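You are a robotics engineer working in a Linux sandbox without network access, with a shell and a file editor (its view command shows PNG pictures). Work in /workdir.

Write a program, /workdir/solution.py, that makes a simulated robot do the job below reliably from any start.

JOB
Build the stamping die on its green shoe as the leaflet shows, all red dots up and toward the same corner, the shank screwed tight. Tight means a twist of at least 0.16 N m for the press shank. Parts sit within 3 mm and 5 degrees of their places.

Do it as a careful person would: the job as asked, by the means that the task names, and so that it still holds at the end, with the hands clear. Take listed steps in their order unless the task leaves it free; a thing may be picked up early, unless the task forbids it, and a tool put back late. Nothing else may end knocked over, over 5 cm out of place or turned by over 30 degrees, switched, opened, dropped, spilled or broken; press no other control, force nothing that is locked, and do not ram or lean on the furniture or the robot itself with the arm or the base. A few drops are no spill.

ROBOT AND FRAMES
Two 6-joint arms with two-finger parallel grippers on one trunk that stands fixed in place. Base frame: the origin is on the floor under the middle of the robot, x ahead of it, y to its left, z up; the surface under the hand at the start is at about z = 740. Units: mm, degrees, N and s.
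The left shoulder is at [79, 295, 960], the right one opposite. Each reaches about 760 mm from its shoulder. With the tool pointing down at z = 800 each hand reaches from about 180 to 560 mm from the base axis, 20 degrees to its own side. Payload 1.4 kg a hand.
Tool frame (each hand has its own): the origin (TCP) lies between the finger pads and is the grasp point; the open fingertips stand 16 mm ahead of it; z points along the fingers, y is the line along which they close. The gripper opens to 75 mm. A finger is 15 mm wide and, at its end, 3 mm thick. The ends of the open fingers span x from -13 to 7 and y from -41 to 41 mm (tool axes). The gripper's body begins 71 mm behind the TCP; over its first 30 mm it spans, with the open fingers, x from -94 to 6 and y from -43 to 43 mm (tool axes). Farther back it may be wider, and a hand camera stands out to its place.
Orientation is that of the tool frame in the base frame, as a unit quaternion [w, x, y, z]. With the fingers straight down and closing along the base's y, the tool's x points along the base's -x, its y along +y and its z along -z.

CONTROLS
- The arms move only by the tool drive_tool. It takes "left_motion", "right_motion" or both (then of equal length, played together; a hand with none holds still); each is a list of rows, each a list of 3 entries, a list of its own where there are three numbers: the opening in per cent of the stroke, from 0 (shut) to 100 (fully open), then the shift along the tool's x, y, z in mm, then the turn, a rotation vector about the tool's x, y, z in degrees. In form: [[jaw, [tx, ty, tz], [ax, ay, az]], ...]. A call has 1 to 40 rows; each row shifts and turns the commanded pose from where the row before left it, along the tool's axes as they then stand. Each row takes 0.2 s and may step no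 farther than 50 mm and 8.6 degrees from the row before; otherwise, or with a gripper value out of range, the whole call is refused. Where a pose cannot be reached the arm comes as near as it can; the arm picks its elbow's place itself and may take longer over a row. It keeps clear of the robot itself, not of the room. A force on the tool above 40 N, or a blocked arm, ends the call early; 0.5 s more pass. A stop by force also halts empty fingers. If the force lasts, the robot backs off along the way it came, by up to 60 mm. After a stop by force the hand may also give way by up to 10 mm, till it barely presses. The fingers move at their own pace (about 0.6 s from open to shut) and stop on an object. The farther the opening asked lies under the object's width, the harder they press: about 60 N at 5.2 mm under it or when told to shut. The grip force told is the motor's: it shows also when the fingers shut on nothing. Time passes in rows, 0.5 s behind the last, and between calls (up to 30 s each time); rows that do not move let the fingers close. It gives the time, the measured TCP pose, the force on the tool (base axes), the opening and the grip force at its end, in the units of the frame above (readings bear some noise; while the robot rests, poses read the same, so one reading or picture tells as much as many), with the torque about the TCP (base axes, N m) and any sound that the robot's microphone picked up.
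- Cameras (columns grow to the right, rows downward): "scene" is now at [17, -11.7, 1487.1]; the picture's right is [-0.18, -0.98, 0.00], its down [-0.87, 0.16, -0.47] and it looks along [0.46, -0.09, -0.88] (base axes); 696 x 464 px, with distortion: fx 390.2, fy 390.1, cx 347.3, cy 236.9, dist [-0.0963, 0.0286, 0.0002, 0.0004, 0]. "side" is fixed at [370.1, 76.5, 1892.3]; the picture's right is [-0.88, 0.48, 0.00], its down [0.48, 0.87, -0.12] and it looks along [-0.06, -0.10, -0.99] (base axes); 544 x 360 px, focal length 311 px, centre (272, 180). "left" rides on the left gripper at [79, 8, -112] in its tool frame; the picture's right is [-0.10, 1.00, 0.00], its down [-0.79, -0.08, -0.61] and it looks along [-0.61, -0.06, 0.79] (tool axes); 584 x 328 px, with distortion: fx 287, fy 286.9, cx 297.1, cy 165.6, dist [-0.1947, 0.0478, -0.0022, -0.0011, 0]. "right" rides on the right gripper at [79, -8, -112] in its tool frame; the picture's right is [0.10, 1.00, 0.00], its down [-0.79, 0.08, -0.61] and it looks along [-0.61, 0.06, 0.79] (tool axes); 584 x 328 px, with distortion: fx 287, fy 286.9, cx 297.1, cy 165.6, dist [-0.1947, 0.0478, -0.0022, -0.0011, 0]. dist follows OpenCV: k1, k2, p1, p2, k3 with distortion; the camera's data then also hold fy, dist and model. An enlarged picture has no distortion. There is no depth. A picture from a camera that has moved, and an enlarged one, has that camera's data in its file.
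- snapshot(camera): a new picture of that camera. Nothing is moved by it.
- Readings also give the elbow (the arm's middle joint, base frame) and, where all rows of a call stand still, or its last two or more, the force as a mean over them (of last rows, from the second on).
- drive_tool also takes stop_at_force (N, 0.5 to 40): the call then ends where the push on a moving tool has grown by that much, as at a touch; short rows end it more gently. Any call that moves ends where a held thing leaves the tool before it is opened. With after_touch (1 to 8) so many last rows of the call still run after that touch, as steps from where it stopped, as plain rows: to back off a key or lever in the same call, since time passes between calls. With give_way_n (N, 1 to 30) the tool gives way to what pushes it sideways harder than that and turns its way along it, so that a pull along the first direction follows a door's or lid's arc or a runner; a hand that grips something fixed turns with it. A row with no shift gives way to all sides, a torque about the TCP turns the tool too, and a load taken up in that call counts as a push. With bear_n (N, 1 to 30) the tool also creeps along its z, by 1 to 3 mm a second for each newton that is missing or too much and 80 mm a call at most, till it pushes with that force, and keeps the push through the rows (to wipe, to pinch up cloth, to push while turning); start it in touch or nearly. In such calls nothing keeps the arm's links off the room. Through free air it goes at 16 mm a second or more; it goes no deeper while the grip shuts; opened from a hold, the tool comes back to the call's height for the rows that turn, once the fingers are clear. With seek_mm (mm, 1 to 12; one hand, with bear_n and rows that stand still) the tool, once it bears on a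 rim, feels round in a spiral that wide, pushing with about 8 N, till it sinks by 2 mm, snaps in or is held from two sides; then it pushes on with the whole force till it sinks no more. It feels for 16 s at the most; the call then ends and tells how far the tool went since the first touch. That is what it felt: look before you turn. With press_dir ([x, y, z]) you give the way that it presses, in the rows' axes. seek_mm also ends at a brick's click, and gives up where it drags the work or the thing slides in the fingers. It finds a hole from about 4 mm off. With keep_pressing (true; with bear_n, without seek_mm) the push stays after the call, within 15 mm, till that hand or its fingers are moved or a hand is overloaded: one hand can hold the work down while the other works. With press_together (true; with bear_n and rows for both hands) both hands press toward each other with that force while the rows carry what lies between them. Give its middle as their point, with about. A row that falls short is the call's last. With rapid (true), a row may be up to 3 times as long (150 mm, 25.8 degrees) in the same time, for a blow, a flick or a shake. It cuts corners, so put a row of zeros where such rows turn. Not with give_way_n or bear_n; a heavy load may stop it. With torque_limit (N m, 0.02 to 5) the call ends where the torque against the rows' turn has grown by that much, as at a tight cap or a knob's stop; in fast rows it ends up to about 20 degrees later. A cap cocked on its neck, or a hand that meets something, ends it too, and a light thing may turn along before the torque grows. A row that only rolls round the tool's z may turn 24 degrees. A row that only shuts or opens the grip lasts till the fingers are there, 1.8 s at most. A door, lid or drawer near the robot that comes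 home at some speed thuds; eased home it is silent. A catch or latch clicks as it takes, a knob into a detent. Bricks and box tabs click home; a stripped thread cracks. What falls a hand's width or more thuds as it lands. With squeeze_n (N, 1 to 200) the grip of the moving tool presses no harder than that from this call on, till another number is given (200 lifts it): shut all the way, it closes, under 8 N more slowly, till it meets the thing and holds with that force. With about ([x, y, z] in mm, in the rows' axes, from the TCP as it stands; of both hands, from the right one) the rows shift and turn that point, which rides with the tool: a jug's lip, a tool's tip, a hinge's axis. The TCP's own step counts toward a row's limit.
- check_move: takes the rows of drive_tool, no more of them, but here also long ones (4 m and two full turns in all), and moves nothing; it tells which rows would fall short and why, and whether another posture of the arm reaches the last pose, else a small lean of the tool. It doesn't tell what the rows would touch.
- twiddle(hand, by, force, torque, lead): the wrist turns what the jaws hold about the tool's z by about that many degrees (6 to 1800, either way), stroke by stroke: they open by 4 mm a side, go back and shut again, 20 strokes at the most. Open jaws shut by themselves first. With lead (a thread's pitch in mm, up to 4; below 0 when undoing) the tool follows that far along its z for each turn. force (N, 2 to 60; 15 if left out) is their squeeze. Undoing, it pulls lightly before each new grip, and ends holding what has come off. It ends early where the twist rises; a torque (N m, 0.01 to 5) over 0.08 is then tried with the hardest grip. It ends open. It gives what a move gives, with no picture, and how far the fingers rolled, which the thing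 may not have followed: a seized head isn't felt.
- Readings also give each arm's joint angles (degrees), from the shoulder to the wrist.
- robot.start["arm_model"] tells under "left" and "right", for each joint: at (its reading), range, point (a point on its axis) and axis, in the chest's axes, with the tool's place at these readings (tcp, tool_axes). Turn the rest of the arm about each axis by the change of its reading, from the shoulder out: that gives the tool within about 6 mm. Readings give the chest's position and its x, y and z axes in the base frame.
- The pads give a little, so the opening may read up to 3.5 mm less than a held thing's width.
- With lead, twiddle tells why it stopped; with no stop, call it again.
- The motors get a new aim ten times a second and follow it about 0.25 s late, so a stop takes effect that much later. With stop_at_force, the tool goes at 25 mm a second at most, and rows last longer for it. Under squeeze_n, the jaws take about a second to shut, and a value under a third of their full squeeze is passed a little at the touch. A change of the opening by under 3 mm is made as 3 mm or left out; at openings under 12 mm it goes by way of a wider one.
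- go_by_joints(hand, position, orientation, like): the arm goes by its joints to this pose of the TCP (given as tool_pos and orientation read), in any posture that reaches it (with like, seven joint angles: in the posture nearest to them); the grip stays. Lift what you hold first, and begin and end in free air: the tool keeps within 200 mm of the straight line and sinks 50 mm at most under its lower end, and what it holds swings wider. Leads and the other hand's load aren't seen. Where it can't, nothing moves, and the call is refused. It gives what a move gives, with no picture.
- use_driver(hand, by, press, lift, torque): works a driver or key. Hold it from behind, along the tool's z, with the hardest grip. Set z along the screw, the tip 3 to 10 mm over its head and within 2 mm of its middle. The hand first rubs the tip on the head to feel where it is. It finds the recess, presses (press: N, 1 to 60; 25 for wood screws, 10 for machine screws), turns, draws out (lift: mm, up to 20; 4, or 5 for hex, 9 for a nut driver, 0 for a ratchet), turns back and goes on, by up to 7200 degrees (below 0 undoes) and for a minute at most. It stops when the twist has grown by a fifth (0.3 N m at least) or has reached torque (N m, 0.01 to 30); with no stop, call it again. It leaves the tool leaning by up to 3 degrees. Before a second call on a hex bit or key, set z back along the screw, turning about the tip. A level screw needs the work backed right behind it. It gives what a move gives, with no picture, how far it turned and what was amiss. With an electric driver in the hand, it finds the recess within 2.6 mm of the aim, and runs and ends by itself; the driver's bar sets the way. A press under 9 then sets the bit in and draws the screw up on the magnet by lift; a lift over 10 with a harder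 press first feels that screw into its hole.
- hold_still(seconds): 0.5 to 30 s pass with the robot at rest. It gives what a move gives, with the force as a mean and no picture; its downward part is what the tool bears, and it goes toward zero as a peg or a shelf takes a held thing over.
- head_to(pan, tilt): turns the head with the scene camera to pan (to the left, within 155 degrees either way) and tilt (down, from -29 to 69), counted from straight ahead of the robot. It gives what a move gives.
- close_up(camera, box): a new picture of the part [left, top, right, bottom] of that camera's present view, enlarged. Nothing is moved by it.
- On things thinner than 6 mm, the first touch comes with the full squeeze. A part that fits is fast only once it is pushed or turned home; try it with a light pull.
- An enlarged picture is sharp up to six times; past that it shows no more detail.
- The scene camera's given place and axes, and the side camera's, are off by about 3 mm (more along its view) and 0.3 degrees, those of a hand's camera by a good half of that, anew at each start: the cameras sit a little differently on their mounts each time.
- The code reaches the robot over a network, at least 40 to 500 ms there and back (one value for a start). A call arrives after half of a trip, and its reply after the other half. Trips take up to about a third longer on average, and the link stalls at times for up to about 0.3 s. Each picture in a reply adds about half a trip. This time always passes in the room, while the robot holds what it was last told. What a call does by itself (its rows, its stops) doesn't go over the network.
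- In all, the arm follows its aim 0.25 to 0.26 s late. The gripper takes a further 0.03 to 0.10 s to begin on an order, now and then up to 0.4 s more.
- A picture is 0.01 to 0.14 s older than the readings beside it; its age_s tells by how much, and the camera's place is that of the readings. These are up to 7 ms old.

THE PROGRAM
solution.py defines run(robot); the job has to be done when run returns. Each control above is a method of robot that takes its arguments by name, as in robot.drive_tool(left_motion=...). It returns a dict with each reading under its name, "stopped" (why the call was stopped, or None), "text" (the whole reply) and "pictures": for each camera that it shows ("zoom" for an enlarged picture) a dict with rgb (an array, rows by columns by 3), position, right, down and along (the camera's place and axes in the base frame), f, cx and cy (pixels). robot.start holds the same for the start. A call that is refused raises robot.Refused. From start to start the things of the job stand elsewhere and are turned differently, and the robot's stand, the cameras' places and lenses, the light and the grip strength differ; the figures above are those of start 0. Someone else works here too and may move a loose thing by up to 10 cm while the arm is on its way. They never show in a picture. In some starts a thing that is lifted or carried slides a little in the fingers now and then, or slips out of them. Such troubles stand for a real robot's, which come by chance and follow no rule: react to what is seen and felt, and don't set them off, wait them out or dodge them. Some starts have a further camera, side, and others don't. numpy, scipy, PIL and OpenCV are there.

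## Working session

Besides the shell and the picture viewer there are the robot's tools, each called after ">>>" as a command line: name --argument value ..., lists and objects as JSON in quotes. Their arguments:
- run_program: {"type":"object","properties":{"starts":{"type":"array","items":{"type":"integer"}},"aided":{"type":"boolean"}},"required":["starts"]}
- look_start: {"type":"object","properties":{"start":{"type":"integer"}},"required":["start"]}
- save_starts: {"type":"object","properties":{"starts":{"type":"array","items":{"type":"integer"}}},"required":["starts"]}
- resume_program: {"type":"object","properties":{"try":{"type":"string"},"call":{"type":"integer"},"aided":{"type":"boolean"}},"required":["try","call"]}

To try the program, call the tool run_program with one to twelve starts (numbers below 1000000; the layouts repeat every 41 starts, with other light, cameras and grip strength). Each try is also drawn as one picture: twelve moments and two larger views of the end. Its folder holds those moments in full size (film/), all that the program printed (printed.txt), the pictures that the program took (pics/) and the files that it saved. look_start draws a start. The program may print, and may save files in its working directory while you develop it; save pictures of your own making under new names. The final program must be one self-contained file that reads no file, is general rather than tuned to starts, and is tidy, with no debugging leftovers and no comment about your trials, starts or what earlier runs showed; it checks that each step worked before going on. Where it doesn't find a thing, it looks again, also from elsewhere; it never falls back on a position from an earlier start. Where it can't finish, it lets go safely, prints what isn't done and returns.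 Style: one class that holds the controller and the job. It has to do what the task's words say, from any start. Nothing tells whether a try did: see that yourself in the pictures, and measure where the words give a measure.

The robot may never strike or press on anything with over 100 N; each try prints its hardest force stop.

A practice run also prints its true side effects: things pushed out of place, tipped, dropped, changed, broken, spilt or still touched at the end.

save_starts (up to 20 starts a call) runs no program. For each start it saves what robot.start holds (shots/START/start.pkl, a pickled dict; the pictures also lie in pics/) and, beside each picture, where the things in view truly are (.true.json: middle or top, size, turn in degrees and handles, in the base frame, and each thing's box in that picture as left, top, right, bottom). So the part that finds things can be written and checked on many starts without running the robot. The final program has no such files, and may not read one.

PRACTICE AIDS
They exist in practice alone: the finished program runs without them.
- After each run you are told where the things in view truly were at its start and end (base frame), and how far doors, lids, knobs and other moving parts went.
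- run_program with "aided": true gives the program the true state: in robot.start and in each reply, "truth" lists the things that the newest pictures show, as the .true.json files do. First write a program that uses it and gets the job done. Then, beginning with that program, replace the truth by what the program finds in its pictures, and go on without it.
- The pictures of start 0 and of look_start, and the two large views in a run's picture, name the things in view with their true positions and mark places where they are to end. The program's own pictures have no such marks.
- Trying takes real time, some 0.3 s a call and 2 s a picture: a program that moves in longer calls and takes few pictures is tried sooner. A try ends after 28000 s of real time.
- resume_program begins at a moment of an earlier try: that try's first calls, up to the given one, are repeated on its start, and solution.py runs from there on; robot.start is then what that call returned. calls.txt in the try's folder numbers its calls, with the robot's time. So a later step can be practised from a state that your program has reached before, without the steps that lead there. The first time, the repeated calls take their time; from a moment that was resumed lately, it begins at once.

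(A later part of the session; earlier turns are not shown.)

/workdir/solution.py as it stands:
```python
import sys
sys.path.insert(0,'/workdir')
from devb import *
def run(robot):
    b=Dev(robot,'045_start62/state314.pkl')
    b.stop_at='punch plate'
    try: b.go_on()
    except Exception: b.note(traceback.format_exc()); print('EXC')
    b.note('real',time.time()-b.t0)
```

```bash
cd /workdir && ls && wc -l src/*.py sol.py && cat res.sh && cat devb.py
```

```text
__pycache__
build.py
c1.py
c2.py
c3.py
c4.py
cal.pkl
dev.py
devb.py
edit.py
final.py
hj.py
hp.py
kin.py
ko.py
ko2.py
lg.py
m1.py
m2.py
m3.py
meas.py
mo.py
mont.py
o1.txt
o2.txt
off.py
off2.py
pics
pl.py
probe2.pkl
q1.py
q10.py
q11.py
q12.py
q13.py
q14.py
q15.py
q2.py
q3.py
q4.py
q5.py
q6.py
q7.py
q8.py
q9.py
res.sh
runs
sc.py
se.py
shots
sim.py
sim0.txt
sim1.txt
sol.py
solution.py
src
src_v1
src_v2
src_v3
src_v4
src_v5
start0
sv.py
t1.py
t2.py
t_106.py
t_70.py
t_a.py
tmp_a.py
tools_list.py
v
vis.py
wrap_build.py
wrap_dev.py
    77 src/a_geometry.py
   279 src/b_shapes.py
   425 src/c_sight.py
   118 src/d_arm.py
   113 src/e_hand.py
  1127 src/f_builder.py
  2139 sol.py
  4278 total
#!/bin/bash
# res.sh RUN CALL : solution.py that resumes from a state ; no args: fresh dev wrapper
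if [ -n "$1" ]; then A="b=Dev(robot,'$1/state$2.pkl')"; G=go_on; else A="b=Dev(robot)"; G=build; fi
cat > /workdir/solution.py <<EE
import sys
sys.path.insert(0,'/workdir')
from devb import *
def run(robot):
    $A
    b.stop_at='$3'
    try: b.$G()
    except Exception: b.note(traceback.format_exc()); print('EXC')
    b.note('real',time.time()-b.t0)
EE
import sys,time,traceback
sys.path.insert(0,'/workdir')
import sol
from sol import *
import pickle
np.set_printoptions(precision=2,suppress=True,linewidth=170)
KIND={'die shoe':'shoe','die insert':'insert','strip guide':'guide','guide pillar':'pillar','stripper plate':'stripper','die spring':'spring','punch plate':'punch plate','round punch':'round punch','square punch':'square punch','top plate':'top plate','press shank':'shank','shank rest':'rest','tool block':'block','leaflet':'leaflet'}
def true_pose(t):
    R=rot(Z*t['yaw']*DEG)
    if t['name']=='press shank' and t['tilt']>45: return pose(t['centre'],R@rot(X*-t['tilt']*DEG))@pose((0,0,-23.5))
    return pose([*t['centre'][:2],t['foot_top_z'][0]],R)
def draw(view,bodies,scale=1.5):
    im=cv2.resize(view.rgb,None,fx=scale,fy=scale,interpolation=cv2.INTER_CUBIC)
    seen=view.visible_edges(bodies)
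    if sum(map(len,seen.values())):
      for p in view.samples(seen,[])[0]: cv2.circle(im,tuple(np.round((p*scale+(scale-1)/2)*16).astype(int)),12,(0,255,0),-1,cv2.LINE_AA,4)
    return im
def f6(e): return '['+' '.join(f'{v:.2f}' for v in e[:3])+' | '+' '.join(f'{v/DEG:.2f}' for v in e[3:])+']'
class Proxy:
    def __init__(s,robot,n=0): s.r=robot; s.calls=n; s.start=robot.start; s.Refused=robot.Refused
    def __getattr__(s,k):
        f=getattr(s.r,k)
        def g(**kw): s.calls+=1; return f(**kw)
        return g
def restore(s,path):
    s.__dict__.update(pickle.load(open('/workdir/runs/'+path,'rb')))
    for t in s.things+s.missing+s.places: t.shape=SHAPES[t.kind]
    for t in s.things+s.missing+[s.mount]+[a.origin for a in s.arms if a.origin]:
        for k,v in dict(askew=False,last_seen=None,refuted=[]).items(): t.__dict__.setdefault(k,v)
    for t in s.missing:
        if s.ground and t.last_seen is None: t.last_seen=t.middle()
    for p in s.places+[s.stand]+[t.place for t in s.things+s.missing if t.place]: p.__dict__.setdefault('nudge',np.zeros(3))
    s.mount.T=pose(8*X); s.__dict__.setdefault('leans',[]); s.__dict__.setdefault('square',Place("top plate",s.shoe,(0,0,90),28))
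class Dev(DieBuilder):
    def __init__(s,robot,resume=None):
        if resume: restore(s,resume); s.robot=Proxy(robot,s.calls)
        else: s.n=0; super().__init__(Proxy(robot))
        s.log=open('log.txt','w'); s.t0=time.time(); s.fits=[]
    def state(s): return {k:v for k,v in s.__dict__.items() if k not in('robot','log','view','find_fingers','last_pic','stop_at')}
    def mark(s,name):
        s.calls=s.robot.calls; pickle.dump(s.state(),open(f'state{s.calls}.pkl','wb')); s.note('MARK',name,s.calls)
    def note(s,*w):
        if w[0]=='fit': return s.fits.append(w[1])
        if w[0]=='held': s.held=w[1]; return
        print(f"{s.reply['t']:6.1f}",*[f6(x) if isinstance(x,np.ndarray) and x.shape==(6,) else f'{x:.2f}' if isinstance(x,float) else x for x in w],file=s.log,flush=True)
    def drive(s,arm,rows,**o):
        aim=arm.aim; h=arm.name
        if s.doom is not None and arm.held: rows=s.fall(arm,rows); o={}
        try: return super().drive(arm,rows,**o)
        finally:
            r=s.reply
            s.note('   .',h[0],len(rows),'miss',offset(arm.placed(aim),arm.tool.T),'F',r[h+'_wrist_force'],'Tz',r[h+'_wrist_torque'][2],'gap',r[h+'_finger_gap'],r[h+'_gripper_force'],r['stopped'] or '',*(l for l in r['text'].split('\n') if 'sound' in l or 'hear' in l or 'out of reach' in l))
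    def hand_view(s,arm,points):
        s.view=super().hand_view(arm,points); s.n+=1; v=s.view
        pickle.dump((s.things,s.arms,arm,points,cv2.imencode('.png',v.rgb)[1],dict(f=v.f,cx=v.centre[0],cy=v.centre[1])),open(f'look{s.n:03d}.pkl','wb'))
        return v
    def measure_hold(s,view,part):
        H=part.T; r=super().measure_hold(view,part); s.note('  hold',s.n,part.kind,s.held,offset(H,part.T))
        cv2.imwrite(f'look{s.n:03d}.jpg',draw(view,[part])[...,::-1]); return r
    def look(s,arm,subject,*a):
        anchor=subject.parent or subject; s.fits=[]
        T0=arm.tool.T; A0=anchor.T
        ok=super().look(arm,subject,*a)
        s.note('  look',s.n,subject.kind,np.array(s.fits+[s.view.agreement([subject])]),'f',round(s.view.f),'rel',offset(inv(A0)@T0,inv(anchor.T)@arm.tool.T),'' if ok else 'FAILED')
        cv2.imwrite(f'look{s.n:03d}.jpg',draw(s.view,[b for b in s.things if b.rides_on(anchor) or b is arm.held])[...,::-1])
        return ok
    def overview(s):
        v=super().overview(); cv2.imwrite(f'over{s.robot.calls}.png',v.rgb[...,::-1]); return v
    def close_up(s,name,*a):
        p=super().close_up(name,*a); s.last_pic=p; return p
    def gauge_stack(s):
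        st=pickle.dumps((s.things,s.head)); r=super().gauge_stack(); s.n+=1; p=s.last_pic
        pickle.dump((st,p),open(f'gauge{s.n:03d}.pkl','wb')); s.note('gauge',s.n,r); return r
    def bring(s,place):
        if not place.taken: s.mark(place.kind)
        if not place.taken and place.kind==getattr(s,'stop_at',None): raise RuntimeError('stop')
        return super().bring(place)
    def free_hands(s):
        s.recoveries=getattr(s,'recoveries',0)+1
        if s.recoveries>getattr(s,'patience',99): raise RuntimeError('patience')
        s.mark('recover'); return super().free_hands()
    def push_home(s,*a):
        r=super().push_home(*a); s.recoveries=0; return r
    def plan_stroke(s,*a):
        s.mark('stroke'); return super().plan_stroke(*a)
    def straighten(s,*a):
        s.mark('straighten'); return super().straighten(*a)
    doom=None; dooms=()
    def carry(s,arm,goal):
        """dev only: lets the part fall somewhere on its way, to practise the recovery"""
        kind=arm.held.kind
        if kind in s.dooms:
            s.dooms=list(s.dooms); s.dooms.remove(kind); s.doom=np.random.default_rng(int(abs(goal[0,3])*1000)).uniform(*s.late)
        try: return super().carry(arm,goal)
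        finally: s.doom=None
    def fall(s,arm,rows):
        k=min(len(rows)-1,int(s.doom*len(rows))); s.doom=None
        motion=[[0 if i<k else min(100,(arm.width+12)/.75),list(r[:3]),list(r[3:]/DEG)] for i,r in enumerate(rows[:k+2])]
        s.take(s.robot.drive_tool(**{arm.name+'_motion':motion})); s.note('FORCED DROP',arm.held.kind,arm.tool.T[:3,3]); arm.aim=arm.q
        s.take(s.robot.hold_still(seconds=1))
        return [np.zeros(6)]
    def go_on(s):
        s.find_fingers=lambda arm:0; 
        if not hasattr(s,'rest'): s.rest=s.stand.parent; s.rest_home=s.rest.middle(); s.dropped=False
        for p in s.places+[s.stand]+[t.place for t in s.things+s.missing if t.place]: p.covered=p.shape.sizes[0]>100
        if not hasattr(s,'head'):
            s.take(s.robot.head_to(pan=-8,tilt=55)); s.head=camera_pose(s.close_up('scene',np.array([[0,0],[.1,.1]]),6))
        s.build()
```

```bash
cd /workdir && cat src/a_geometry.py src/b_shapes.py
```

```text
"""Builds the stamping die on its shoe.

The head camera finds the parts.  Each is then picked up and set in its seat under the hand's own
camera, which measures the held part and the die in one picture by fitting their edges.
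Units: mm, N, s; angles in radians unless a name or a call says degrees.  Poses are 4x4 matrices.
"""
import copy
import functools
import itertools
from types import SimpleNamespace

import cv2
import numpy as np
from scipy.linalg import block_diag
from scipy.spatial import ConvexHull
from scipy.spatial.transform import Rotation

DEG = np.pi / 180
TABLE = 740.0
X, Y, Z = np.eye(3)


# ---------------------------------------------------------------------------------- poses

def rot(vector):
    return cv2.Rodrigues(np.asarray(vector, float))[0]


def rotvec(R):
    return Rotation.from_matrix(R).as_rotvec()


def pose(p=(0, 0, 0), R=np.eye(3)):
    T = np.eye(4)
    T[:3, :3], T[:3, 3] = R, p
    return T


def turn(axis, angle, about=(0, 0, 0)):
    R = rot(np.multiply(axis, angle))
    return pose(about - R @ about, R)


def inv(T):
    return np.linalg.inv(T)


def apply(T, points):
    return np.asarray(points) @ np.swapaxes(T[..., :3, :3], -1, -2) + (T[:3, 3] if T.ndim == 2 else T[:, None, :3, 3])


def offset(A, B):
    """The shift and the turn that lead from pose A to pose B, in their parent's axes."""
    return np.r_[B[:3, 3] - A[:3, 3], rotvec(B[:3, :3] @ A[:3, :3].T)]


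def moved(T, step):
    return pose(T[:3, 3] + step[:3], rot(step[3:]) @ T[:3, :3])


def raised(T, height):
    return pose((0, 0, height)) @ T


def norm(v):
    return float(np.linalg.norm(v))


def unit(v):
    return v / norm(v)


def spread(shift, degrees):
    """The covariance of a pose, from its standard deviations along and about the three axes."""
    return np.diag(np.r_[np.broadcast_to(shift, 3), np.broadcast_to(degrees, 3) * DEG] ** 2 + 1e-10)


# --------------------------------------------------------------------------------- shapes

def rect(length, width, x=0, y=0):
    return 4, x, y, length / 2, width / 2


def disc(diameter, x=0, y=0):
    return 16, x, y, diameter / 2, diameter / 2


class Shape:
    """A body as the cameras and the planner know it: edge samples, convex solids, coloured spots."""

    def __init__(self, spacing=2.0):
        self.spacing = spacing
        self.edges = np.zeros((0, 7))       # point, tangent, radius of the tube whose outline is seen
        self.solids = []                    # half-spaces of a solid and of the holes through it
        self.boxes = []                     # middle, half sizes, whether it is round
        self.spots = []                     # point on the surface, its colour
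        self.low, self.high = np.full(3, np.inf), np.full(3, -np.inf)
        self.is_plate = False

    def line(self, a, b, radii=(0, 0)):
        a, b = np.array(a, float), np.array(b, float)
        n = max(2, round(norm(b - a) / self.spacing))
        s = (np.arange(n)[:, None] + 0.5) / n
        rows = np.c_[a + s * (b - a), np.tile((b - a) / norm(b - a), (n, 1)), radii[0] + s * (radii[1] - radii[0])]
        self.edges = np.vstack([self.edges, rows])
        return self

    def outline(self, figure, z, tube=0):
        sides, x, y, a, b = figure
        if sides == 4:
            corners = [(x - a, y - b, z), (x + a, y - b, z), (x + a, y + b, z), (x - a, y + b, z)]
            for i in range(4):
                self.line(corners[i - 1], corners[i])
        else:
            n = 16 if a < 5 else 28 if a < 10 else 40
            c, s = np.cos(np.arange(n) * 2 * np.pi / n), np.sin(np.arange(n) * 2 * np.pi / n)
            self.edges = np.vstack([self.edges, np.c_[x + a * c, y + a * s, z + 0 * c, -s, c, 0 * c, tube + 0 * c]])
        return self

    @staticmethod
    def half_spaces(figure, z0, z1, grow, slope=0):
        sides, x, y, a, b = figure
        k = np.arange(sides)
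        c, s = np.cos(k * 2 * np.pi / sides), np.sin(k * 2 * np.pi / sides)
        reach = np.where(k % 2, b, a) * (np.cos(np.pi / sides) if sides > 4 and grow < 0 else 1) + grow
        walls = np.c_[c, s, slope + 0 * c, reach + c * x + s * y + slope * z0]
        return np.vstack([walls, [0, 0, 1, z1 + grow], [0, 0, -1, grow - z0]])

    def solid(self, figure, z0, z1, holes=(), slope=0):
        sides, x, y, a, b = figure
        self.solids.append((self.half_spaces(figure, z0, z1, -0.15, slope),
                            [self.half_spaces(hole, z0, z1, 0.15) for hole in holes]))
        self.boxes.append((np.array([x, y, (z0 + z1) / 2]), np.array([a, b, (z1 - z0) / 2]), sides > 4))
        return self.cover([(x - a, y - b, z0), (x + a, y + b, z1)])

    def cover(self, points):
        self.low, self.high = np.min([self.low, *points], 0), np.max([self.high, *points], 0)
        self.middle, self.sizes = (self.low + self.high) / 2, self.high - self.low
        return self

    def prism(self, figure, z0, z1, holes=(), top=None, rims=(True, True)):
        """An upright box or cylinder with holes through it; with `top`, a cone that ends in this diameter."""
        sides, x, y, a, _ = figure
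        upper = figure if top is None else disc(top, x, y)
        for rim, z, shown in zip((figure, upper), (z0, z1), rims):
            if shown:
                self.outline(rim, z)
        for hole in holes:
            self.outline(hole, z0).outline(hole, z1)
        for n, cx, cy, dx, dy in (figure, *holes):
            if n == 4:
                for i, j in itertools.product((-1, 1), repeat=2):
                    self.line((cx + i * dx, cy + j * dy, z0), (cx + i * dx, cy + j * dy, z1))
        if sides > 4:
            for side in (-1, 1):
                self.line((x, y, z0), (x, y, z1), (side * a, side * upper[3]))
        return self.solid(figure, z0, z1, holes, (a - upper[3]) / (z1 - z0))

    def hull(self, points):
        planes = np.unique(ConvexHull(points).equations.round(5), axis=0)
        self.solids.append((planes * [1, 1, 1, -1], []))
        return self.cover(points)

    def paint(self, colour, xs, ys, zs):
        self.spots += [(np.array(p, float), colour) for p in itertools.product(xs, ys, zs)]
        return self

    def dot(self, diameter, x, y, z):
        return self.outline(disc(diameter, x, y), z).paint("red", (x - 1, x + 1), (y - 1, y + 1), (z,))

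    def contour(self, eye):
        """The points and tangents of the edges, with the outlines of round faces as seen from `eye`."""
        points, tangents, radii = self.edges[:, :3], self.edges[:, 3:6], self.edges[:, 6:]
        side = np.cross(tangents, eye - points)
        distance = np.linalg.norm(side, axis=1, keepdims=True) + 1e-9
        side /= distance
        k = np.minimum(np.abs(radii) / distance, 1)
        return points + radii * side * np.sqrt(1 - k * k) + np.abs(radii) * k * np.cross(side, tangents), tangents

    def hides(self, eye, points):
        """Which of the points this body hides from `eye`."""
        def span(planes, index):
            rate = (eye - points[index]) @ planes[:, :3].T
            t = (planes[:, 3] - points[index] @ planes[:, :3].T) / np.where(np.abs(rate) < 1e-9, 1e-9, rate)
            return np.where(rate <= -1e-9, t, 0).max(1), np.where(rate > -1e-9, t, 1).min(1)

        hidden = np.zeros(len(points), bool)
        rays, way = points - eye, self.middle - eye
        near = (rays @ way) ** 2 > (rays * rays).sum(1) * (way @ way - self.sizes @ self.sizes / 4)
        for planes, holes in self.solids if near.any() else ():
            index = np.flatnonzero(near & ~hidden)
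            enter, leave = span(planes, index)
            keep = enter < leave
            for hole in holes:
                index, enter, leave = index[keep], enter[keep], leave[keep]
                a, b = span(hole, index)
                keep = (a > enter + 1e-9) | (b < leave - 1e-9)
            hidden[index[keep]] = True
        return hidden

    def distance(self, points):
        """The signed distance of points from the body, its holes taken as filled."""
        nearest = np.full(points.shape[:-1], np.inf)
        for middle, half, is_round in self.boxes:
            d = np.abs(points - middle)
            if is_round:
                d = np.stack([np.hypot(d[..., 0], d[..., 1]) - half[0], d[..., 2] - half[2]], -1)
            else:
                d = d - half
            nearest = np.minimum(nearest, np.linalg.norm(np.maximum(d, 0), axis=-1) + np.minimum(d.max(-1), 0))
        return nearest

    def resting(self, tilt):
        """Its pose on the table, over the origin, when it is turned by this rotation vector in degrees."""
        T = pose(R=rot(np.multiply(tilt, DEG))) @ pose(-self.middle)
        tangents = self.edges[:, 3:6] @ T[:3, :3].T
        lowest = apply(T, self.edges[:, :3])[:, 2] - np.abs(self.edges[:, 6]) * np.hypot(*tangents.T[:2])
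        return raised(T, TABLE - lowest.min())

    def is_round(self):
        return all(box[2] for box in self.boxes)

    def colours(self):
        return {colour for _, colour in self.spots}

    def any_turns(self):
        """Rotations of it, some 20 degrees apart, in all the ways that it could lean."""
        found = []
        for tilt in np.arange(0, 61 if self.is_plate else 181, 20) * DEG:
            yaws = np.linspace(0, 2 * np.pi, max(1, round(18 * np.sin(tilt))), endpoint=False)
            spins = np.arange(0, 1 if self.is_round() else 360 if "red" in self.colours() else 180, 20) * DEG
            found += [rot(Z * yaw) @ rot(X * tilt) @ rot(Z * spin) for yaw in yaws for spin in spins]
        return found

    def fallen(self, T, tilt):
        """Its pose on the table when it comes down from pose T to rest in this way."""
        way = self.resting(tilt)
        R = T[:3, :3] @ way[:3, :3].T
        yaw = np.arctan2(R[1, 0] - R[0, 1], R[0, 0] + R[1, 1])
        return pose(apply(T, self.middle) * [1, 1, 0], rot(Z * yaw)) @ way


PILLAR_HOLES = [disc(16.6, -58), disc(16.6, 58)]
PUNCH_HOLES = [disc(6.5, -16), rect(22.2, 25.2, 12)]


def shoe_shape():
    shape = Shape(3).prism(rect(170, 100), 14, 24, [rect(65.6, 41.6), disc(17, -58), disc(17, 58)])
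    shape.prism(rect(170, 100), 0, 14, rims=(True, False)).dot(12, -74, -39.5, 24)
    for x, y in itertools.product((-22, 22), (-29, 29)):
        shape.prism(disc(5, x, y), 24, 30.5, rims=(False, False))
        shape.prism(disc(5, x, y), 30.5, 33, top=2.6, rims=(False, True))
    return shape.paint("green", (-20, 0, 20), (-8, 8), (14,)).paint("grey", (-45, 0, 45, 75), (-42, 42), (24,))


def plate_shape(height, colour, holes):
    shape = Shape(3).prism(rect(152, 56), 0, height, PILLAR_HOLES + holes)
    shape.is_plate = True
    return shape.paint(colour, (-50, -30, -10, 10, 30, 50), (-20, 20), (0, height))


def spring_shape():
    shape = Shape().solid(disc(27), 1, 31, [disc(19.5)])
    for side in (-1, 1):
        shape.outline(disc(23.2), 29.4, side * 2.6).outline(disc(23.2), 2.6, side * 2.6)
        shape.line((0, 0, 6), (0, 0, 26), (side * 14, side * 14))
    for angle in np.arange(8) * 45 * DEG:
        shape.paint("blue", (11.6 * np.cos(angle),), (11.6 * np.sin(angle),), (0, 32))
    return shape


def mount_shape():
    """The robot's beam and shoulders."""
    shape = Shape().solid(rect(400, 856, -36), 788, 858)
    for y in (-300, 300):
        shape.solid(disc(100, 60, y), 858, 915).solid(disc(130, 60, y), 915, 1050)
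    return shape


def leaflet_shape():
    shape = Shape(10).outline(rect(297, 420), 0).solid(rect(297, 420), -4, 0)
    return shape.paint("paper", (-144, 144), (-180, -90, 0, 90, 180), (0,)).paint("paper", (120,), (-190, -120, -50), (0,))


SHAPES = {
    "shoe": shoe_shape(),
    "insert": Shape().prism(rect(64, 40), 0, 20, PUNCH_HOLES).dot(8, -25, -13.2, 20)
                     .paint("dark", (-8, -3, 28), (-16, 16), (0, 20)).paint("dark", (-26,), (4, 14), (0, 20)),
    "guide": Shape().prism(rect(68, 14), 0, 14, [disc(6.5, -22), disc(6.5, 22)])
                    .paint("gold", (-30, -13, 0, 13, 30), (-3, 3), (0, 14))
                    .paint("gold", (-25, -8, 8, 25), (-7, 7), (7,)),
    "pillar": Shape().prism(disc(13), 0, 4.7, top=16, rims=(True, False))
                     .prism(disc(16), 4.7, 107.3, rims=(True, False))
                     .prism(disc(16), 107.3, 112, top=13, rims=(False, True))
                     .paint("steel", (-5.7, 5.7), (-5.7, 5.7), (30, 56, 82)),
    "stripper": plate_shape(8, "dark", PUNCH_HOLES).dot(8, -68, -20, 8),
    "spring": spring_shape(),
    "punch plate": plate_shape(12, "grey", PUNCH_HOLES).dot(8, -68, -20, 12),
    "round punch": Shape(1.5).prism(disc(5.5), 0, 49, rims=(True, False))
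                             .prism(disc(13), 49, 58, rims=(True, False))
                             .prism(disc(13), 58, 59, top=11.6, rims=(False, True))
                             .paint("gold", (-2, 2), (-2, 2), (10, 25, 40)),
    "square punch": Shape().prism(rect(21, 24), 0, 49, rims=(True, False))
                           .prism(rect(27, 30), 49, 58.3, rims=(True, False))
                           .prism(rect(26.2, 29.2), 58.3, 59, rims=(False, True))
                           .paint("gold", (-10.5, 10.5), (-6, 6), (10, 22, 34))
                           .paint("gold", (-5, 5), (-12, 12), (10, 22, 34)),
    "top plate": plate_shape(18, "orange", [disc(10)]),
    "shank": Shape(1.5).prism(disc(7.6), 0, 2, top=9.8, rims=(True, False))
                       .prism(disc(9.8), 2, 6.8, rims=(False, True))
                       .prism(disc(28), 7, 19.5, rims=(True, False)).prism(disc(25), 19.5, 45, rims=(False, False))
                       .prism(disc(25), 45, 47, top=21)
                       .paint("black", (-8.9, 8.9), (-8.9, 8.9), (24, 32, 40)).paint("black", (-5, 5), (0,), (47,))
                       .paint("black", (-10, 10), (-10, 10), (13,)),
    "rest": Shape().prism(disc(40), 0, 10, [disc(11.8)]).paint("black", (-10, 10), (-10, 0, 10), (10,)),
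    "block": Shape(4).prism(rect(210, 56), 0, 30, [disc(18, -75), disc(18, -25), disc(7.8, 25), rect(23.7, 26.6, 75)])
                     .paint("wood", (-95, -50, 0, 50, 97), (-20, 20), (30,)),
    "leaflet": leaflet_shape(),
    "mount": mount_shape(),
}

# The ways in which a thing can rest on the table, the usual one first: rotation vectors in degrees.
UPRIGHT, UPSIDE_DOWN = 0 * X, 180 * X
WAYS = {
    "leaflet": [-60 * Y],
    "block": [UPRIGHT],
    "shoe": [UPRIGHT],
    "top plate": [UPRIGHT],
    "punch plate": [UPRIGHT],
    "stripper": [UPRIGHT],
    "insert": [UPRIGHT, UPSIDE_DOWN, 90 * X, -90 * X],
    "square punch": [UPRIGHT, 86.5 * X, 86.5 * Y, UPSIDE_DOWN],
    "guide": [UPRIGHT, 90 * X],
    "spring": [UPRIGHT, 90 * X],
    "rest": [UPRIGHT],
    "shank": [92.8 * X, UPSIDE_DOWN],
    "pillar": [90 * X, UPRIGHT],
    "round punch": [85.6 * X, UPSIDE_DOWN],
}
HOSTS = set(WAYS) - {"leaflet"}          # what a dropped part may come to lie on
# Logarithms of brightness, red over green and green over blue, against the table's; and their spreads.
COLOURS = {
    "table": ((-0.1, 0, 0), (0.4, 0.035, 0.04)),
    "shade": ((-0.25, 0.01, 0.01), (0.5, 0.06, 0.07)),
    "paper": ((0.1, -0.03, -0.07), (0.3, 0.045, 0.06)),
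    "grey": ((-0.2, -0.04, -0.1), (0.4, 0.04, 0.045)),
    "steel": ((-0.45, 0.03, 0.02), (0.3, 0.1, 0.15)),
    "dark": ((-1.05, -0.08, -0.15), (0.4, 0.09, 0.1)),
    "black": ((-1.0, -0.03, -0.07), (0.5, 0.09, 0.13)),
    "wood": ((-0.3, 0.18, 0.27), (0.4, 0.08, 0.11)),
    "gold": ((-0.55, 0.21, 0.8), (0.5, 0.13, 0.35)),
    "orange": ((-0.85, 0.6, 1.1), (0.5, 0.2, 0.4)),
    "red": ((-0.7, 1.1, 0), (0.6, 0.5, 0.25)),
    "green": ((-0.8, -0.38, 0.06), (0.5, 0.16, 0.14)),
    "blue": ((-0.65, -0.42, -0.7), (0.6, 0.25, 0.3)),
}
```

```bash
cd /workdir && cat src/c_sight.py
```

```text
# ---------------------------------------------------------------------------------- sight

ON_TABLE = spread((4, 4, 0.2), (0.05, 0.05, 3))
ASKEW = spread(4, 5)
GRID_STEP = 5
GRID = np.stack(np.meshgrid(np.arange(130, 1000, GRID_STEP), np.arange(-800, 470, GRID_STEP), TABLE + 2), -1)[:, :, 0]


class Frame:
    """A pose within a parent frame (the base frame if None), the covariance of it, and the body there."""

    def __init__(self, T, parent=None, cov=None, kind=None):
        self.T, self.parent, self.cov, self.kind = T, parent, cov, kind
        self.shape = SHAPES.get(kind)
        self.seat = None                    # where in its parent it is expected
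        self.place = None                   # the hole or seat that it was last in or over
        self.built_in = False
        self.askew = False                  # whether it leans on other things or lies on them
        self.last_seen = None               # where it was when it got lost
        self.refuted = []                   # the poses at which a closer look didn't find it

    def put(self, parent, T, cov):
        self.parent, self.T, self.seat, self.cov = parent, T, T, cov

    def world(self):
        return self.T if self.parent is None else self.parent.world() @ self.T

    def rides_on(self, other):
        return self is other or (self.parent is not None and self.parent.rides_on(other))

    def corners(self, margin=0):
        return apply(self.world(), list(itertools.product(*zip(self.shape.low - margin, self.shape.high + margin))))

    def middle(self):
        return apply(self.world(), self.shape.middle)

    def distance(self, points):
        return self.shape.distance(apply(inv(self.world()), points))

    def extent(self):
        corners = self.corners()
        return corners.min(0), corners.max(0)

    def is_near(self, T):
        """Whether a pose has the body in about the same place, with its axis about the same way."""
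        return norm(apply(T, self.shape.middle) - self.middle()) < 12 and abs(T[:3, 2] @ self.world()[:3, 2]) > 0.95

    def jacobian(self, points):
        """How base-frame points that ride on this frame move with its shift and turn: n x 3 x 6."""
        R = np.eye(3) if self.parent is None else self.parent.world()[:3, :3]
        arms = points - self.world()[:3, 3]
        swing = np.cross(R.T[None], arms[:, None]).transpose(0, 2, 1)
        return np.concatenate([np.broadcast_to(R, swing.shape), swing], 2)


class Place(Frame):
    """The seat of a part in or on a host, and how far the part goes in from its first touch."""

    def __init__(self, kind, host, seat, depth):
        super().__init__(pose(seat), host, kind=kind)
        self.depth, self.taken = depth, False
        self.covered = self.shape.is_plate  # whether the part, held over it, hides it from the hand
        self.nudge = np.zeros(3)            # how far beside its measured position it is felt for

    def world(self):
        return pose(self.nudge) @ super().world()

    def error(self, part):
        return offset(self.world(), part.world())

    def is_under(self, part):
        """Whether the part stands upright in this place or over it."""
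        error = self.error(part)
        return norm(error[:2]) < 5 and norm(error[3:5]) < 20 * DEG

    def holds_fast(self, part):
        """Whether the part is in so deep that it can't swing aside."""
        return self.is_under(part) and self.error(part)[2] < self.depth - 12

    def foot_height(self, part):
        """How high over the seat the part's foot is, at its higher end."""
        error = self.error(part)
        return error[2] + norm(error[3:5]) * 0.38 * self.shape.sizes[0]

    def root(self):
        return self.parent.parent or self.parent


class View:
    """An enlarged picture, which has no distortion, and the frame of its camera."""

    def __init__(self, picture, camera, blockers):
        self.camera, self.blockers = camera, blockers
        self.f, self.centre = picture["f"], np.array([picture["cx"], picture["cy"]])
        self.rgb = picture["rgb"]
        self.size = np.array(self.rgb.shape[1::-1])
        self.image = cv2.GaussianBlur(self.rgb.astype(np.float32), (0, 0), 0.9)
        shown = cv2.dilate(self.rgb.max(2), np.ones((5, 5)))
        self.filled = cv2.erode(shown, np.ones((11, 11)), borderValue=0) > 0
        self.edge_maps = {}

    def project(self, points):
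        local = apply(inv(self.camera.world()), points)
        return self.f * local[:, :2] / np.maximum(local[:, 2:], 1e-3) + self.centre, local

    def pixel(self, points):
        """The rows and the columns at which points show; the picture's rim for those outside."""
        return tuple(np.clip(self.project(points)[0].round(), 0, self.size - 1).astype(int).T[::-1])

    def visible(self, points, bodies):
        index = np.flatnonzero(self.filled[self.pixel(points)])
        eye = self.camera.world()[:3, 3]
        for body in dict.fromkeys([*self.blockers, *bodies]):
            T = inv(body.world())
            index = index[~body.shape.hides(apply(T, eye), apply(T, points[index]))]
        return index

    def contour(self, body):
        T = body.world()
        points, tangents = body.shape.contour(apply(inv(T), self.camera.world()[:3, 3]))
        return apply(T, points), tangents @ T[:3, :3].T

    def visible_edges(self, bodies):
        """For each body, the indices of its edge samples that are in sight."""
        points = [self.contour(body)[0] for body in bodies]
        index = self.visible(np.vstack(points), bodies)
        ends = np.cumsum([0] + [len(p) for p in points])
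        return {body: index[(index >= a) & (index < b)] - a for body, a, b in zip(bodies, ends, ends[1:])}

    def samples(self, seen, free):
        """Pixels and normals of edge samples, and how the pixels move with the free frames."""
        R = self.camera.world()[:3, :3]
        out = []
        for body, index in seen.items():
            points, tangents = (a[index] for a in self.contour(body))
            pixels, local = self.project(points)
            normals = np.cross(local, tangents @ R)[:, :2]
            normals /= np.linalg.norm(normals, axis=1, keepdims=True) + 1e-9
            flow = (R.T[None, :2] - (local[:, :2] / local[:, 2:])[..., None] * R.T[2]) * (self.f / local[:, 2])[:, None, None]
            J = np.zeros((len(index), 2, 6 * len(free)))
            for k, frame in enumerate(free):
                sign = body.rides_on(frame) - self.camera.rides_on(frame)
                if sign:
                    J[..., 6 * k:6 * k + 6] = sign * flow @ frame.jacobian(points)
            out.append((pixels, normals, J))
        return [np.concatenate(column) for column in zip(*out)]

    def edges_near(self, pixels, normals, width, count=4):
        """The offsets and strengths of the strongest edges across each sample."""
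        steps = np.arange(-width - 2, width + 3)
        profile = 0
        for aside in (-1.5, 0, 1.5):
            at = (pixels + aside * normals[:, ::-1] * [-1, 1])[:, None] + steps[:, None] * normals[:, None]
            profile = profile + cv2.remap(self.image, at.astype(np.float32), None, cv2.INTER_LINEAR,
                                          borderMode=cv2.BORDER_REPLICATE) / 3
        slope = np.linalg.norm(profile[:, 2:] - profile[:, :-2], axis=2) / 2
        a, b, c = slope[:, :-2], slope[:, 1:-1], slope[:, 2:]
        strengths = np.where((b >= a) & (b > c), b, 0)
        offsets = steps[2:-2] + np.clip(0.5 * (a - c) / np.minimum(a - 2 * b + c, -1e-6), -1, 1)
        best = np.argsort(-strengths, axis=1)[:, :count]
        strengths = np.take_along_axis(strengths, best, 1)
        return np.take_along_axis(offsets, best, 1), strengths ** 2 / (strengths ** 2 + 3.0 ** 2)

    def edge_map(self, step):
        """For eight directions, how near each pixel of a picture reduced by `step` lies to such an edge."""
        if 1 not in self.edge_maps:
            gx, gy = (cv2.Sobel(self.image, -1, *d) / 8 for d in ((1, 0), (0, 1)))
            xx, yy, xy = (gx * gx).sum(2), (gy * gy).sum(2), (gx * gy).sum(2)
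            power = np.hypot(xx - yy, 2 * xy)
            angle = np.arctan2(2 * xy, xx - yy)
            strength = power / (power + 3.5 ** 2)
            self.edge_maps[1] = [strength * np.clip(np.cos(angle - k * np.pi / 4), 0, 1) ** 3 for k in range(8)]
        key = ("reduced", step)
        if key not in self.edge_maps:
            maps = [cv2.dilate(m, np.ones((step | 1, step | 1)))[::step, ::step] for m in self.edge_maps[1]]
            self.edge_maps[key] = np.pad([cv2.GaussianBlur(m, (0, 0), 0.8) for m in maps], ((0, 0), (1, 1), (1, 1)))
        return self.edge_maps[key]

    def support(self, seen):
        """The share of the edge samples that lie on an edge of the picture."""
        if sum(map(len, seen.values())) < 8:
            return 0.0
        pixels, normals, _ = self.samples(seen, [])
        offsets, weights = self.edges_near(pixels, normals, 3)
        return float((weights * np.exp(-(offsets / 1.6) ** 2)).max(1).mean())

    def refine(self, seen, free, prior, widths):
        """Moves the free frames till the edges meet the picture's.  Returns what the picture tells of them."""
        stiffness = np.zeros((6 * len(free),) * 2)
        for k, frame in enumerate(free):
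            stiffness[6 * k:6 * k + 6, 6 * k:6 * k + 6] = np.linalg.inv(frame.cov)
        information = 0 * stiffness
        if sum(map(len, seen.values())) < 8:
            return information
        for width in widths:
            pixels, normals, J = self.samples(seen, free)
            J = np.einsum("ni,nij->nj", normals, J)
            offsets, weights = self.edges_near(pixels, normals, width)
            pull = stiffness @ np.concatenate([offset(frame.T, T) for frame, T in zip(free, prior)])
            step = np.zeros(len(pull))
            for sigma in np.geomspace(width / 2.2, max(0.7, width / 5), 4):
                likely = weights * np.exp(-0.5 * ((offsets - (J @ step)[:, None]) / sigma) ** 2)
                likely /= (likely.sum(1, keepdims=True) + 0.15) * (1.5 * sigma) ** 2
                information = (J * likely.sum(1)[:, None]).T @ J
                step = np.linalg.solve(information + stiffness, J.T @ (likely * offsets).sum(1) + pull)
            for k, frame in enumerate(free):
                frame.T = moved(frame.T, step[6 * k:6 * k + 6])
        return information

    def guesses(self, seen, frame, count, budget=40000):
        """Tries a grid of poses over the frame's spread; returns the best distinct ones and the grid's step."""
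        pixels, normals, J = self.samples(seen, [frame])
        keep = np.linspace(0, len(pixels) - 1, min(len(pixels), 130)).astype(int)
        root = np.linalg.cholesky(frame.cov)
        pixels, normals, J = pixels[keep], normals[keep], J[keep] @ root
        _, reach, modes = np.linalg.svd(np.einsum("ni,nij->nj", normals, J) / np.sqrt(len(keep)), full_matrices=False)
        step = 2
        while np.prod(2 * np.floor(2.8 * reach / step + 0.4) + 1) > 3 * budget:
            step += 1
        ticks = [np.arange(-n, n + 1) * step / max(r, 1e-6) for r, n in zip(reach, (2.8 * reach / step + 0.4).astype(int))]
        grid = np.stack(np.meshgrid(*ticks, indexing="ij"), -1).reshape(-1, 6)
        grid = grid[(grid ** 2).sum(1) < 3.3 ** 2]
        maps = self.edge_map(step)
        plane = np.round(np.arctan2(normals[:, 1], normals[:, 0]) / np.pi * 8).astype(np.int32) % 8
        motion, trials = (J @ modes.T / step).astype(np.float32), grid.astype(np.float32)
        column, row = (np.clip(trials @ motion[:, a].T + (pixels[:, a] / step + 1.5).astype(np.float32),
                               0, maps.shape[2 - a] - 1).astype(np.int32) for a in (0, 1))
        scores = maps.ravel()[(plane * maps.shape[1] + row) * maps.shape[2] + column].mean(1)
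        scores -= 0.004 * (grid ** 2).sum(1)
        found = []
        while len(found) < count and scores.max() > -1:
            best = np.argmax(scores)
            found.append((float(scores[best]), moved(frame.T, root @ modes.T @ grid[best])))
            scores[np.linalg.norm((grid - grid[best]) * reach, axis=1) < 2.1 * step] = -1
        return found, step

    def search(self, bodies, frame, count=5):
        """Finds the pose of one frame within its spread.  Returns how well the bodies' edges then fit."""
        prior = frame.T
        seen = self.visible_edges(bodies)
        if sum(map(len, seen.values())) < 12:
            return 0.0
        found, step = self.guesses(seen, frame, count)
        results = []
        for _, frame.T in found:
            self.refine(seen, [frame], [prior], (2 * step + 2, step + 2, 4))
            seen_now = self.visible_edges(bodies)
            self.refine(seen_now, [frame], [prior], (4, 3))
            away = offset(prior, frame.T)
            support = self.support(seen_now)
            results.append((support - 0.003 * away @ np.linalg.solve(frame.cov, away), support, frame.T))
        _, support, frame.T = max(results, key=lambda result: result[0])
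        return support

    def shortlist(self, bodies, poses, count):
        """Of many rough poses of the first body, the few that look best, each moved to its best guess."""
        root, ranked = bodies[0], []
        for root.T in poses:
            seen = self.visible_edges(bodies)
            if sum(map(len, seen.values())) > 25:
                score, root.T = self.guesses(seen, root, 1, 2500)[0][0]
                ranked.append((score * (0.4 + self.agreement(bodies)), root.T))
        return [T for _, T in sorted(ranked, key=lambda guess: -guess[0])[:count]]

    def search_among(self, body, poses):
        """Finds a body near one of many poses.  Returns how well its edges then fit."""
        fits = [(0.0, body.T)]
        for body.T in self.shortlist([body], poses, 6):
            fits.append((self.search([body], body, 2), body.T))
        support, body.T = max(fits, key=lambda fit: fit[0])
        return support

    def tints(self, points):
        return np.log(self.image[self.pixel(points)] + 4) @ np.array([[1 / 3, 1, 0], [1 / 3, -1, 1], [1 / 3, 0, -1]])

    def table_tint(self):
        """The table's colour in this picture: that of the yellowish part of all that is in sight at its level."""
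        points = GRID[::2, ::2].reshape(-1, 3)
        tints = self.tints(points[self.visible(points, [])])
        if len(tints) < 10:
            return np.array([5.1, 0.08, 0.12])
        tint = tints[np.argsort(tints[:, 1] + tints[:, 2])[len(tints) * 7 // 10]]
        for _ in range(3):
            tint = np.median(tints[np.abs(tints - tint)[:, 1:].max(1) < 0.045], 0)
        return tint

    def likeness(self, points, colours):
        """How much the picture has these colours at these points."""
        means, spreads = np.moveaxis([COLOURS[colour] for colour in colours], 1, 0)
        return np.exp(-0.25 * (((self.tints(points) - self.table_tint - means) / spreads) ** 2).sum(1) ** 2)

    def agreement(self, bodies):
        """How well the picture has the first body's colours, each colour counting alike."""
        points, colours = (np.array(column) for column in zip(*bodies[0].shape.spots))
        points = apply(bodies[0].world(), points)
        index = self.visible(points, bodies)
        if not len(index):
            return 0.0
        alike = self.likeness(points[index], colours[index])
        return float(np.mean([alike[colours[index] == colour].mean() for colour in set(colours[index])]))

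    def lacks_dot(self, body):
        """Whether the body's red dot should be in sight, but isn't there."""
        points = apply(body.world(), np.reshape([p for p, colour in body.shape.spots if colour == "red"], (-1, 3)))
        points = points[self.visible(points, [body])]
        return len(points) > 2 and self.tints(points)[:, 1].max() < 0.4

    def shows_holes(self, bar):
        """Whether a bar's holes show where they should: over 0 if so, under 0 if not, and 0 if that can't be told."""
        ray = apply(inv(bar.world()), self.camera.world()[:3, 3]) - bar.shape.middle
        index = self.visible_edges([bar])[bar]
        index = index[(np.abs(bar.shape.edges[index, :2]) < bar.shape.high[:2] - 1).all(1)]
        return self.support({bar: index}) - 0.25 if abs(ray[2]) > 0.3 * norm(ray) and len(index) > 8 else 0

    def corrects_roll(self, bar):
        """Turns a square bar onto its next face if its holes show better so.  Tells whether it did."""
        T, holes = bar.T, self.shows_holes(bar)
        bar.T = max((T @ turn(X, angle * DEG, bar.shape.middle) for angle in (90, -90)), key=lambda rolled: rolled[2, 2])
        if self.shows_holes(bar) > holes + 0.15:
            return True
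        bar.T = T
        return False

    def share_in_sight(self, bodies):
        """How much of the first body's near side is in the picture and not hidden by something else."""
        T, points = inv(bodies[0].world()), self.contour(bodies[0])[0]
        facing = ~bodies[0].shape.hides(apply(T, self.camera.world()[:3, 3]), apply(T, points))
        return len(self.visible(points, bodies[:1])) / facing.sum()

    def confirm(self, bodies, count=2):
        """Fits bodies that ride on the first of them.  Tells how sure it is that they are there."""
        support = self.search(bodies, bodies[0], count)
        low, high = bodies[0].extent()
        ring = GRID[((GRID > low - 16) & (GRID < high + 16))[..., :2].all(2)]
        ring = ring[np.abs(bodies[0].distance(ring) - 11) < 5]
        ring = ring[self.visible(ring, bodies)]
        bare = 1 if bodies[0].askew else self.likeness(ring, ["shade"]).mean() if len(ring) else 0
        return (support * (0.5 + 0.5 * self.agreement(bodies)) * min(1.0, 0.3 + bare)
                * min(1.0, 0.2 + self.share_in_sight(bodies)))

    def best_fit(self, bodies, guesses):
        """Puts the first body at the best fit near any of these poses, and tells how good that is."""
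        root = bodies[0]
        fits = [(0.0, root.T)]
        for root.T in guesses:
            score = self.confirm(bodies) - 0.1 * min(2, sum(map(root.is_near, root.refuted)))
            if all(other.distance(root.middle()) > 0 for other in self.blockers):
                fits.append((score, root.T))
        score, root.T = max(fits, key=lambda fit: fit[0])
        return score

    def seeds(self, body, count):
        """The places on the table's level where a patch of the body's colours shows: with table round it, or, if
        the body is askew, beside or in front of known things of other colours."""
        def blurred(index, values, width):
            layer = np.zeros(len(points), np.float32)
            layer[index] = values
            return cv2.GaussianBlur(layer.reshape(GRID.shape[:2]), (0, 0), width / GRID_STEP)

        points, colours = GRID.reshape(-1, 3), body.shape.colours()
        size = np.sqrt(np.sort(body.shape.sizes)[1:].prod())
        index = free = self.visible(points, [])
        setting = blurred(free, self.likeness(points[free], ["table"]), size / 2 + 10)
        if body.askew:
            sparse = copy.copy(self)
            sparse.blockers = [other for other in self.blockers
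                               if other.kind not in HOSTS or other.shape.colours() & colours - {"red"}]
            index = sparse.visible(points, [])
            setting = np.minimum(5 * blurred(np.setdiff1d(index, free), 1, size / 2 + 10), 1)
        rows, columns = self.pixel(points[index])
        busy = self.edge_map(8).max(0)[rows // 8 + 1, columns // 8 + 1]
        alike = np.max([self.likeness(points[index], [colour]) for colour in colours], 0)
        patches = blurred(index, busy * alike, size / 3.5) * np.sqrt(setting)
        peaks = (patches > 0.03) & (patches == cv2.dilate(patches, np.ones((int(size / GRID_STEP) | 1,) * 2)))
        return GRID[peaks][np.argsort(-patches[peaks])[:count]]

    def toward_eye(self, points, heights):
        """The points at these heights that show where the given ones do."""
        eye = self.camera.world()[:3, 3]
        return points + (eye - points) * (heights - points[..., 2:]) / (eye[2] - points[..., 2:])

    def locate(self, bodies, tilt, doubt):
        """Looks all over the table for the first body, resting so, with the others on it.  Puts it where it
        fits best and tells how well."""
        root = bodies[0]
        root.T = way = root.shape.resting(tilt)
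        reach = root.shape.sizes.max() / 9 + 4
        root.askew, root.cov = False, spread((reach, reach, 0.1), (0.05, 0.05, 4))
        places = self.toward_eye(self.seeds(root, 5), root.middle()[2])
        yaws = np.arange(0, 1 if root.shape.is_round() and abs(way[2, 2]) > 0.9 else 360, 15) * DEG
        guesses = self.shortlist(bodies, [pose(p * [1, 1, 0], rot(Z * yaw)) @ way for p in places for yaw in yaws], 6)
        root.cov = ON_TABLE + doubt
        score = self.best_fit(bodies, guesses)
        root.T = root.shape.fallen(root.T, tilt)
        return score

    def relief(self):
        """How high the known things stand over each point of the grid."""
        tops = np.full(GRID.shape[:2], TABLE)
        for body in self.blockers:
            inside = body.distance(GRID * [1, 1, 0] + Z * body.middle()[2]) < 0
            tops[inside] = np.maximum(tops[inside], body.extent()[1][2])
        return tops

    def landing(self, body, point, R, relief):
        """The pose, turned so, in which a body that shows at this point comes to lie on the table or on known things."""
        middles = self.toward_eye(point, TABLE + np.arange(160, 0, -3)[:, None])
        points = middles[:, None] + (body.shape.edges[::4, :3] - body.shape.middle) @ R.T
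        cells = np.clip((points[..., :2] - GRID[0, 0, :2]) / GRID_STEP + 0.5, 0, np.array(relief.shape[::-1]) - 1).astype(int)
        sunk = (points[..., 2] < relief[cells[..., 1], cells[..., 0]]).mean(1)
        stuck = (sunk > 0.2) | (points[..., 2].min(1) < TABLE + 2)
        return pose(middles[np.argmax(np.r_[stuck[1:], True])], R) @ pose(-body.shape.middle)

    def locate_askew(self, body):
        """Looks for a body that leans on known things or lies on them.  Puts it where it fits best and tells how well."""
        body.askew, relief = True, self.relief()
        reach = body.shape.sizes.max() / 9 + 3
        body.cov = spread((reach, reach, 0.1), 6)
        poses = [self.landing(body, seed, R, relief) for seed in self.seeds(body, 3) for R in body.shape.any_turns()]
        guesses = self.shortlist([body], poses, 20)
        body.cov = spread((4, 4, 0.1), 7)
        self.best_fit([body], guesses)
        return self.best_fit([body], [self.landing(body, body.middle(), body.T[:3, :3], relief)])
```

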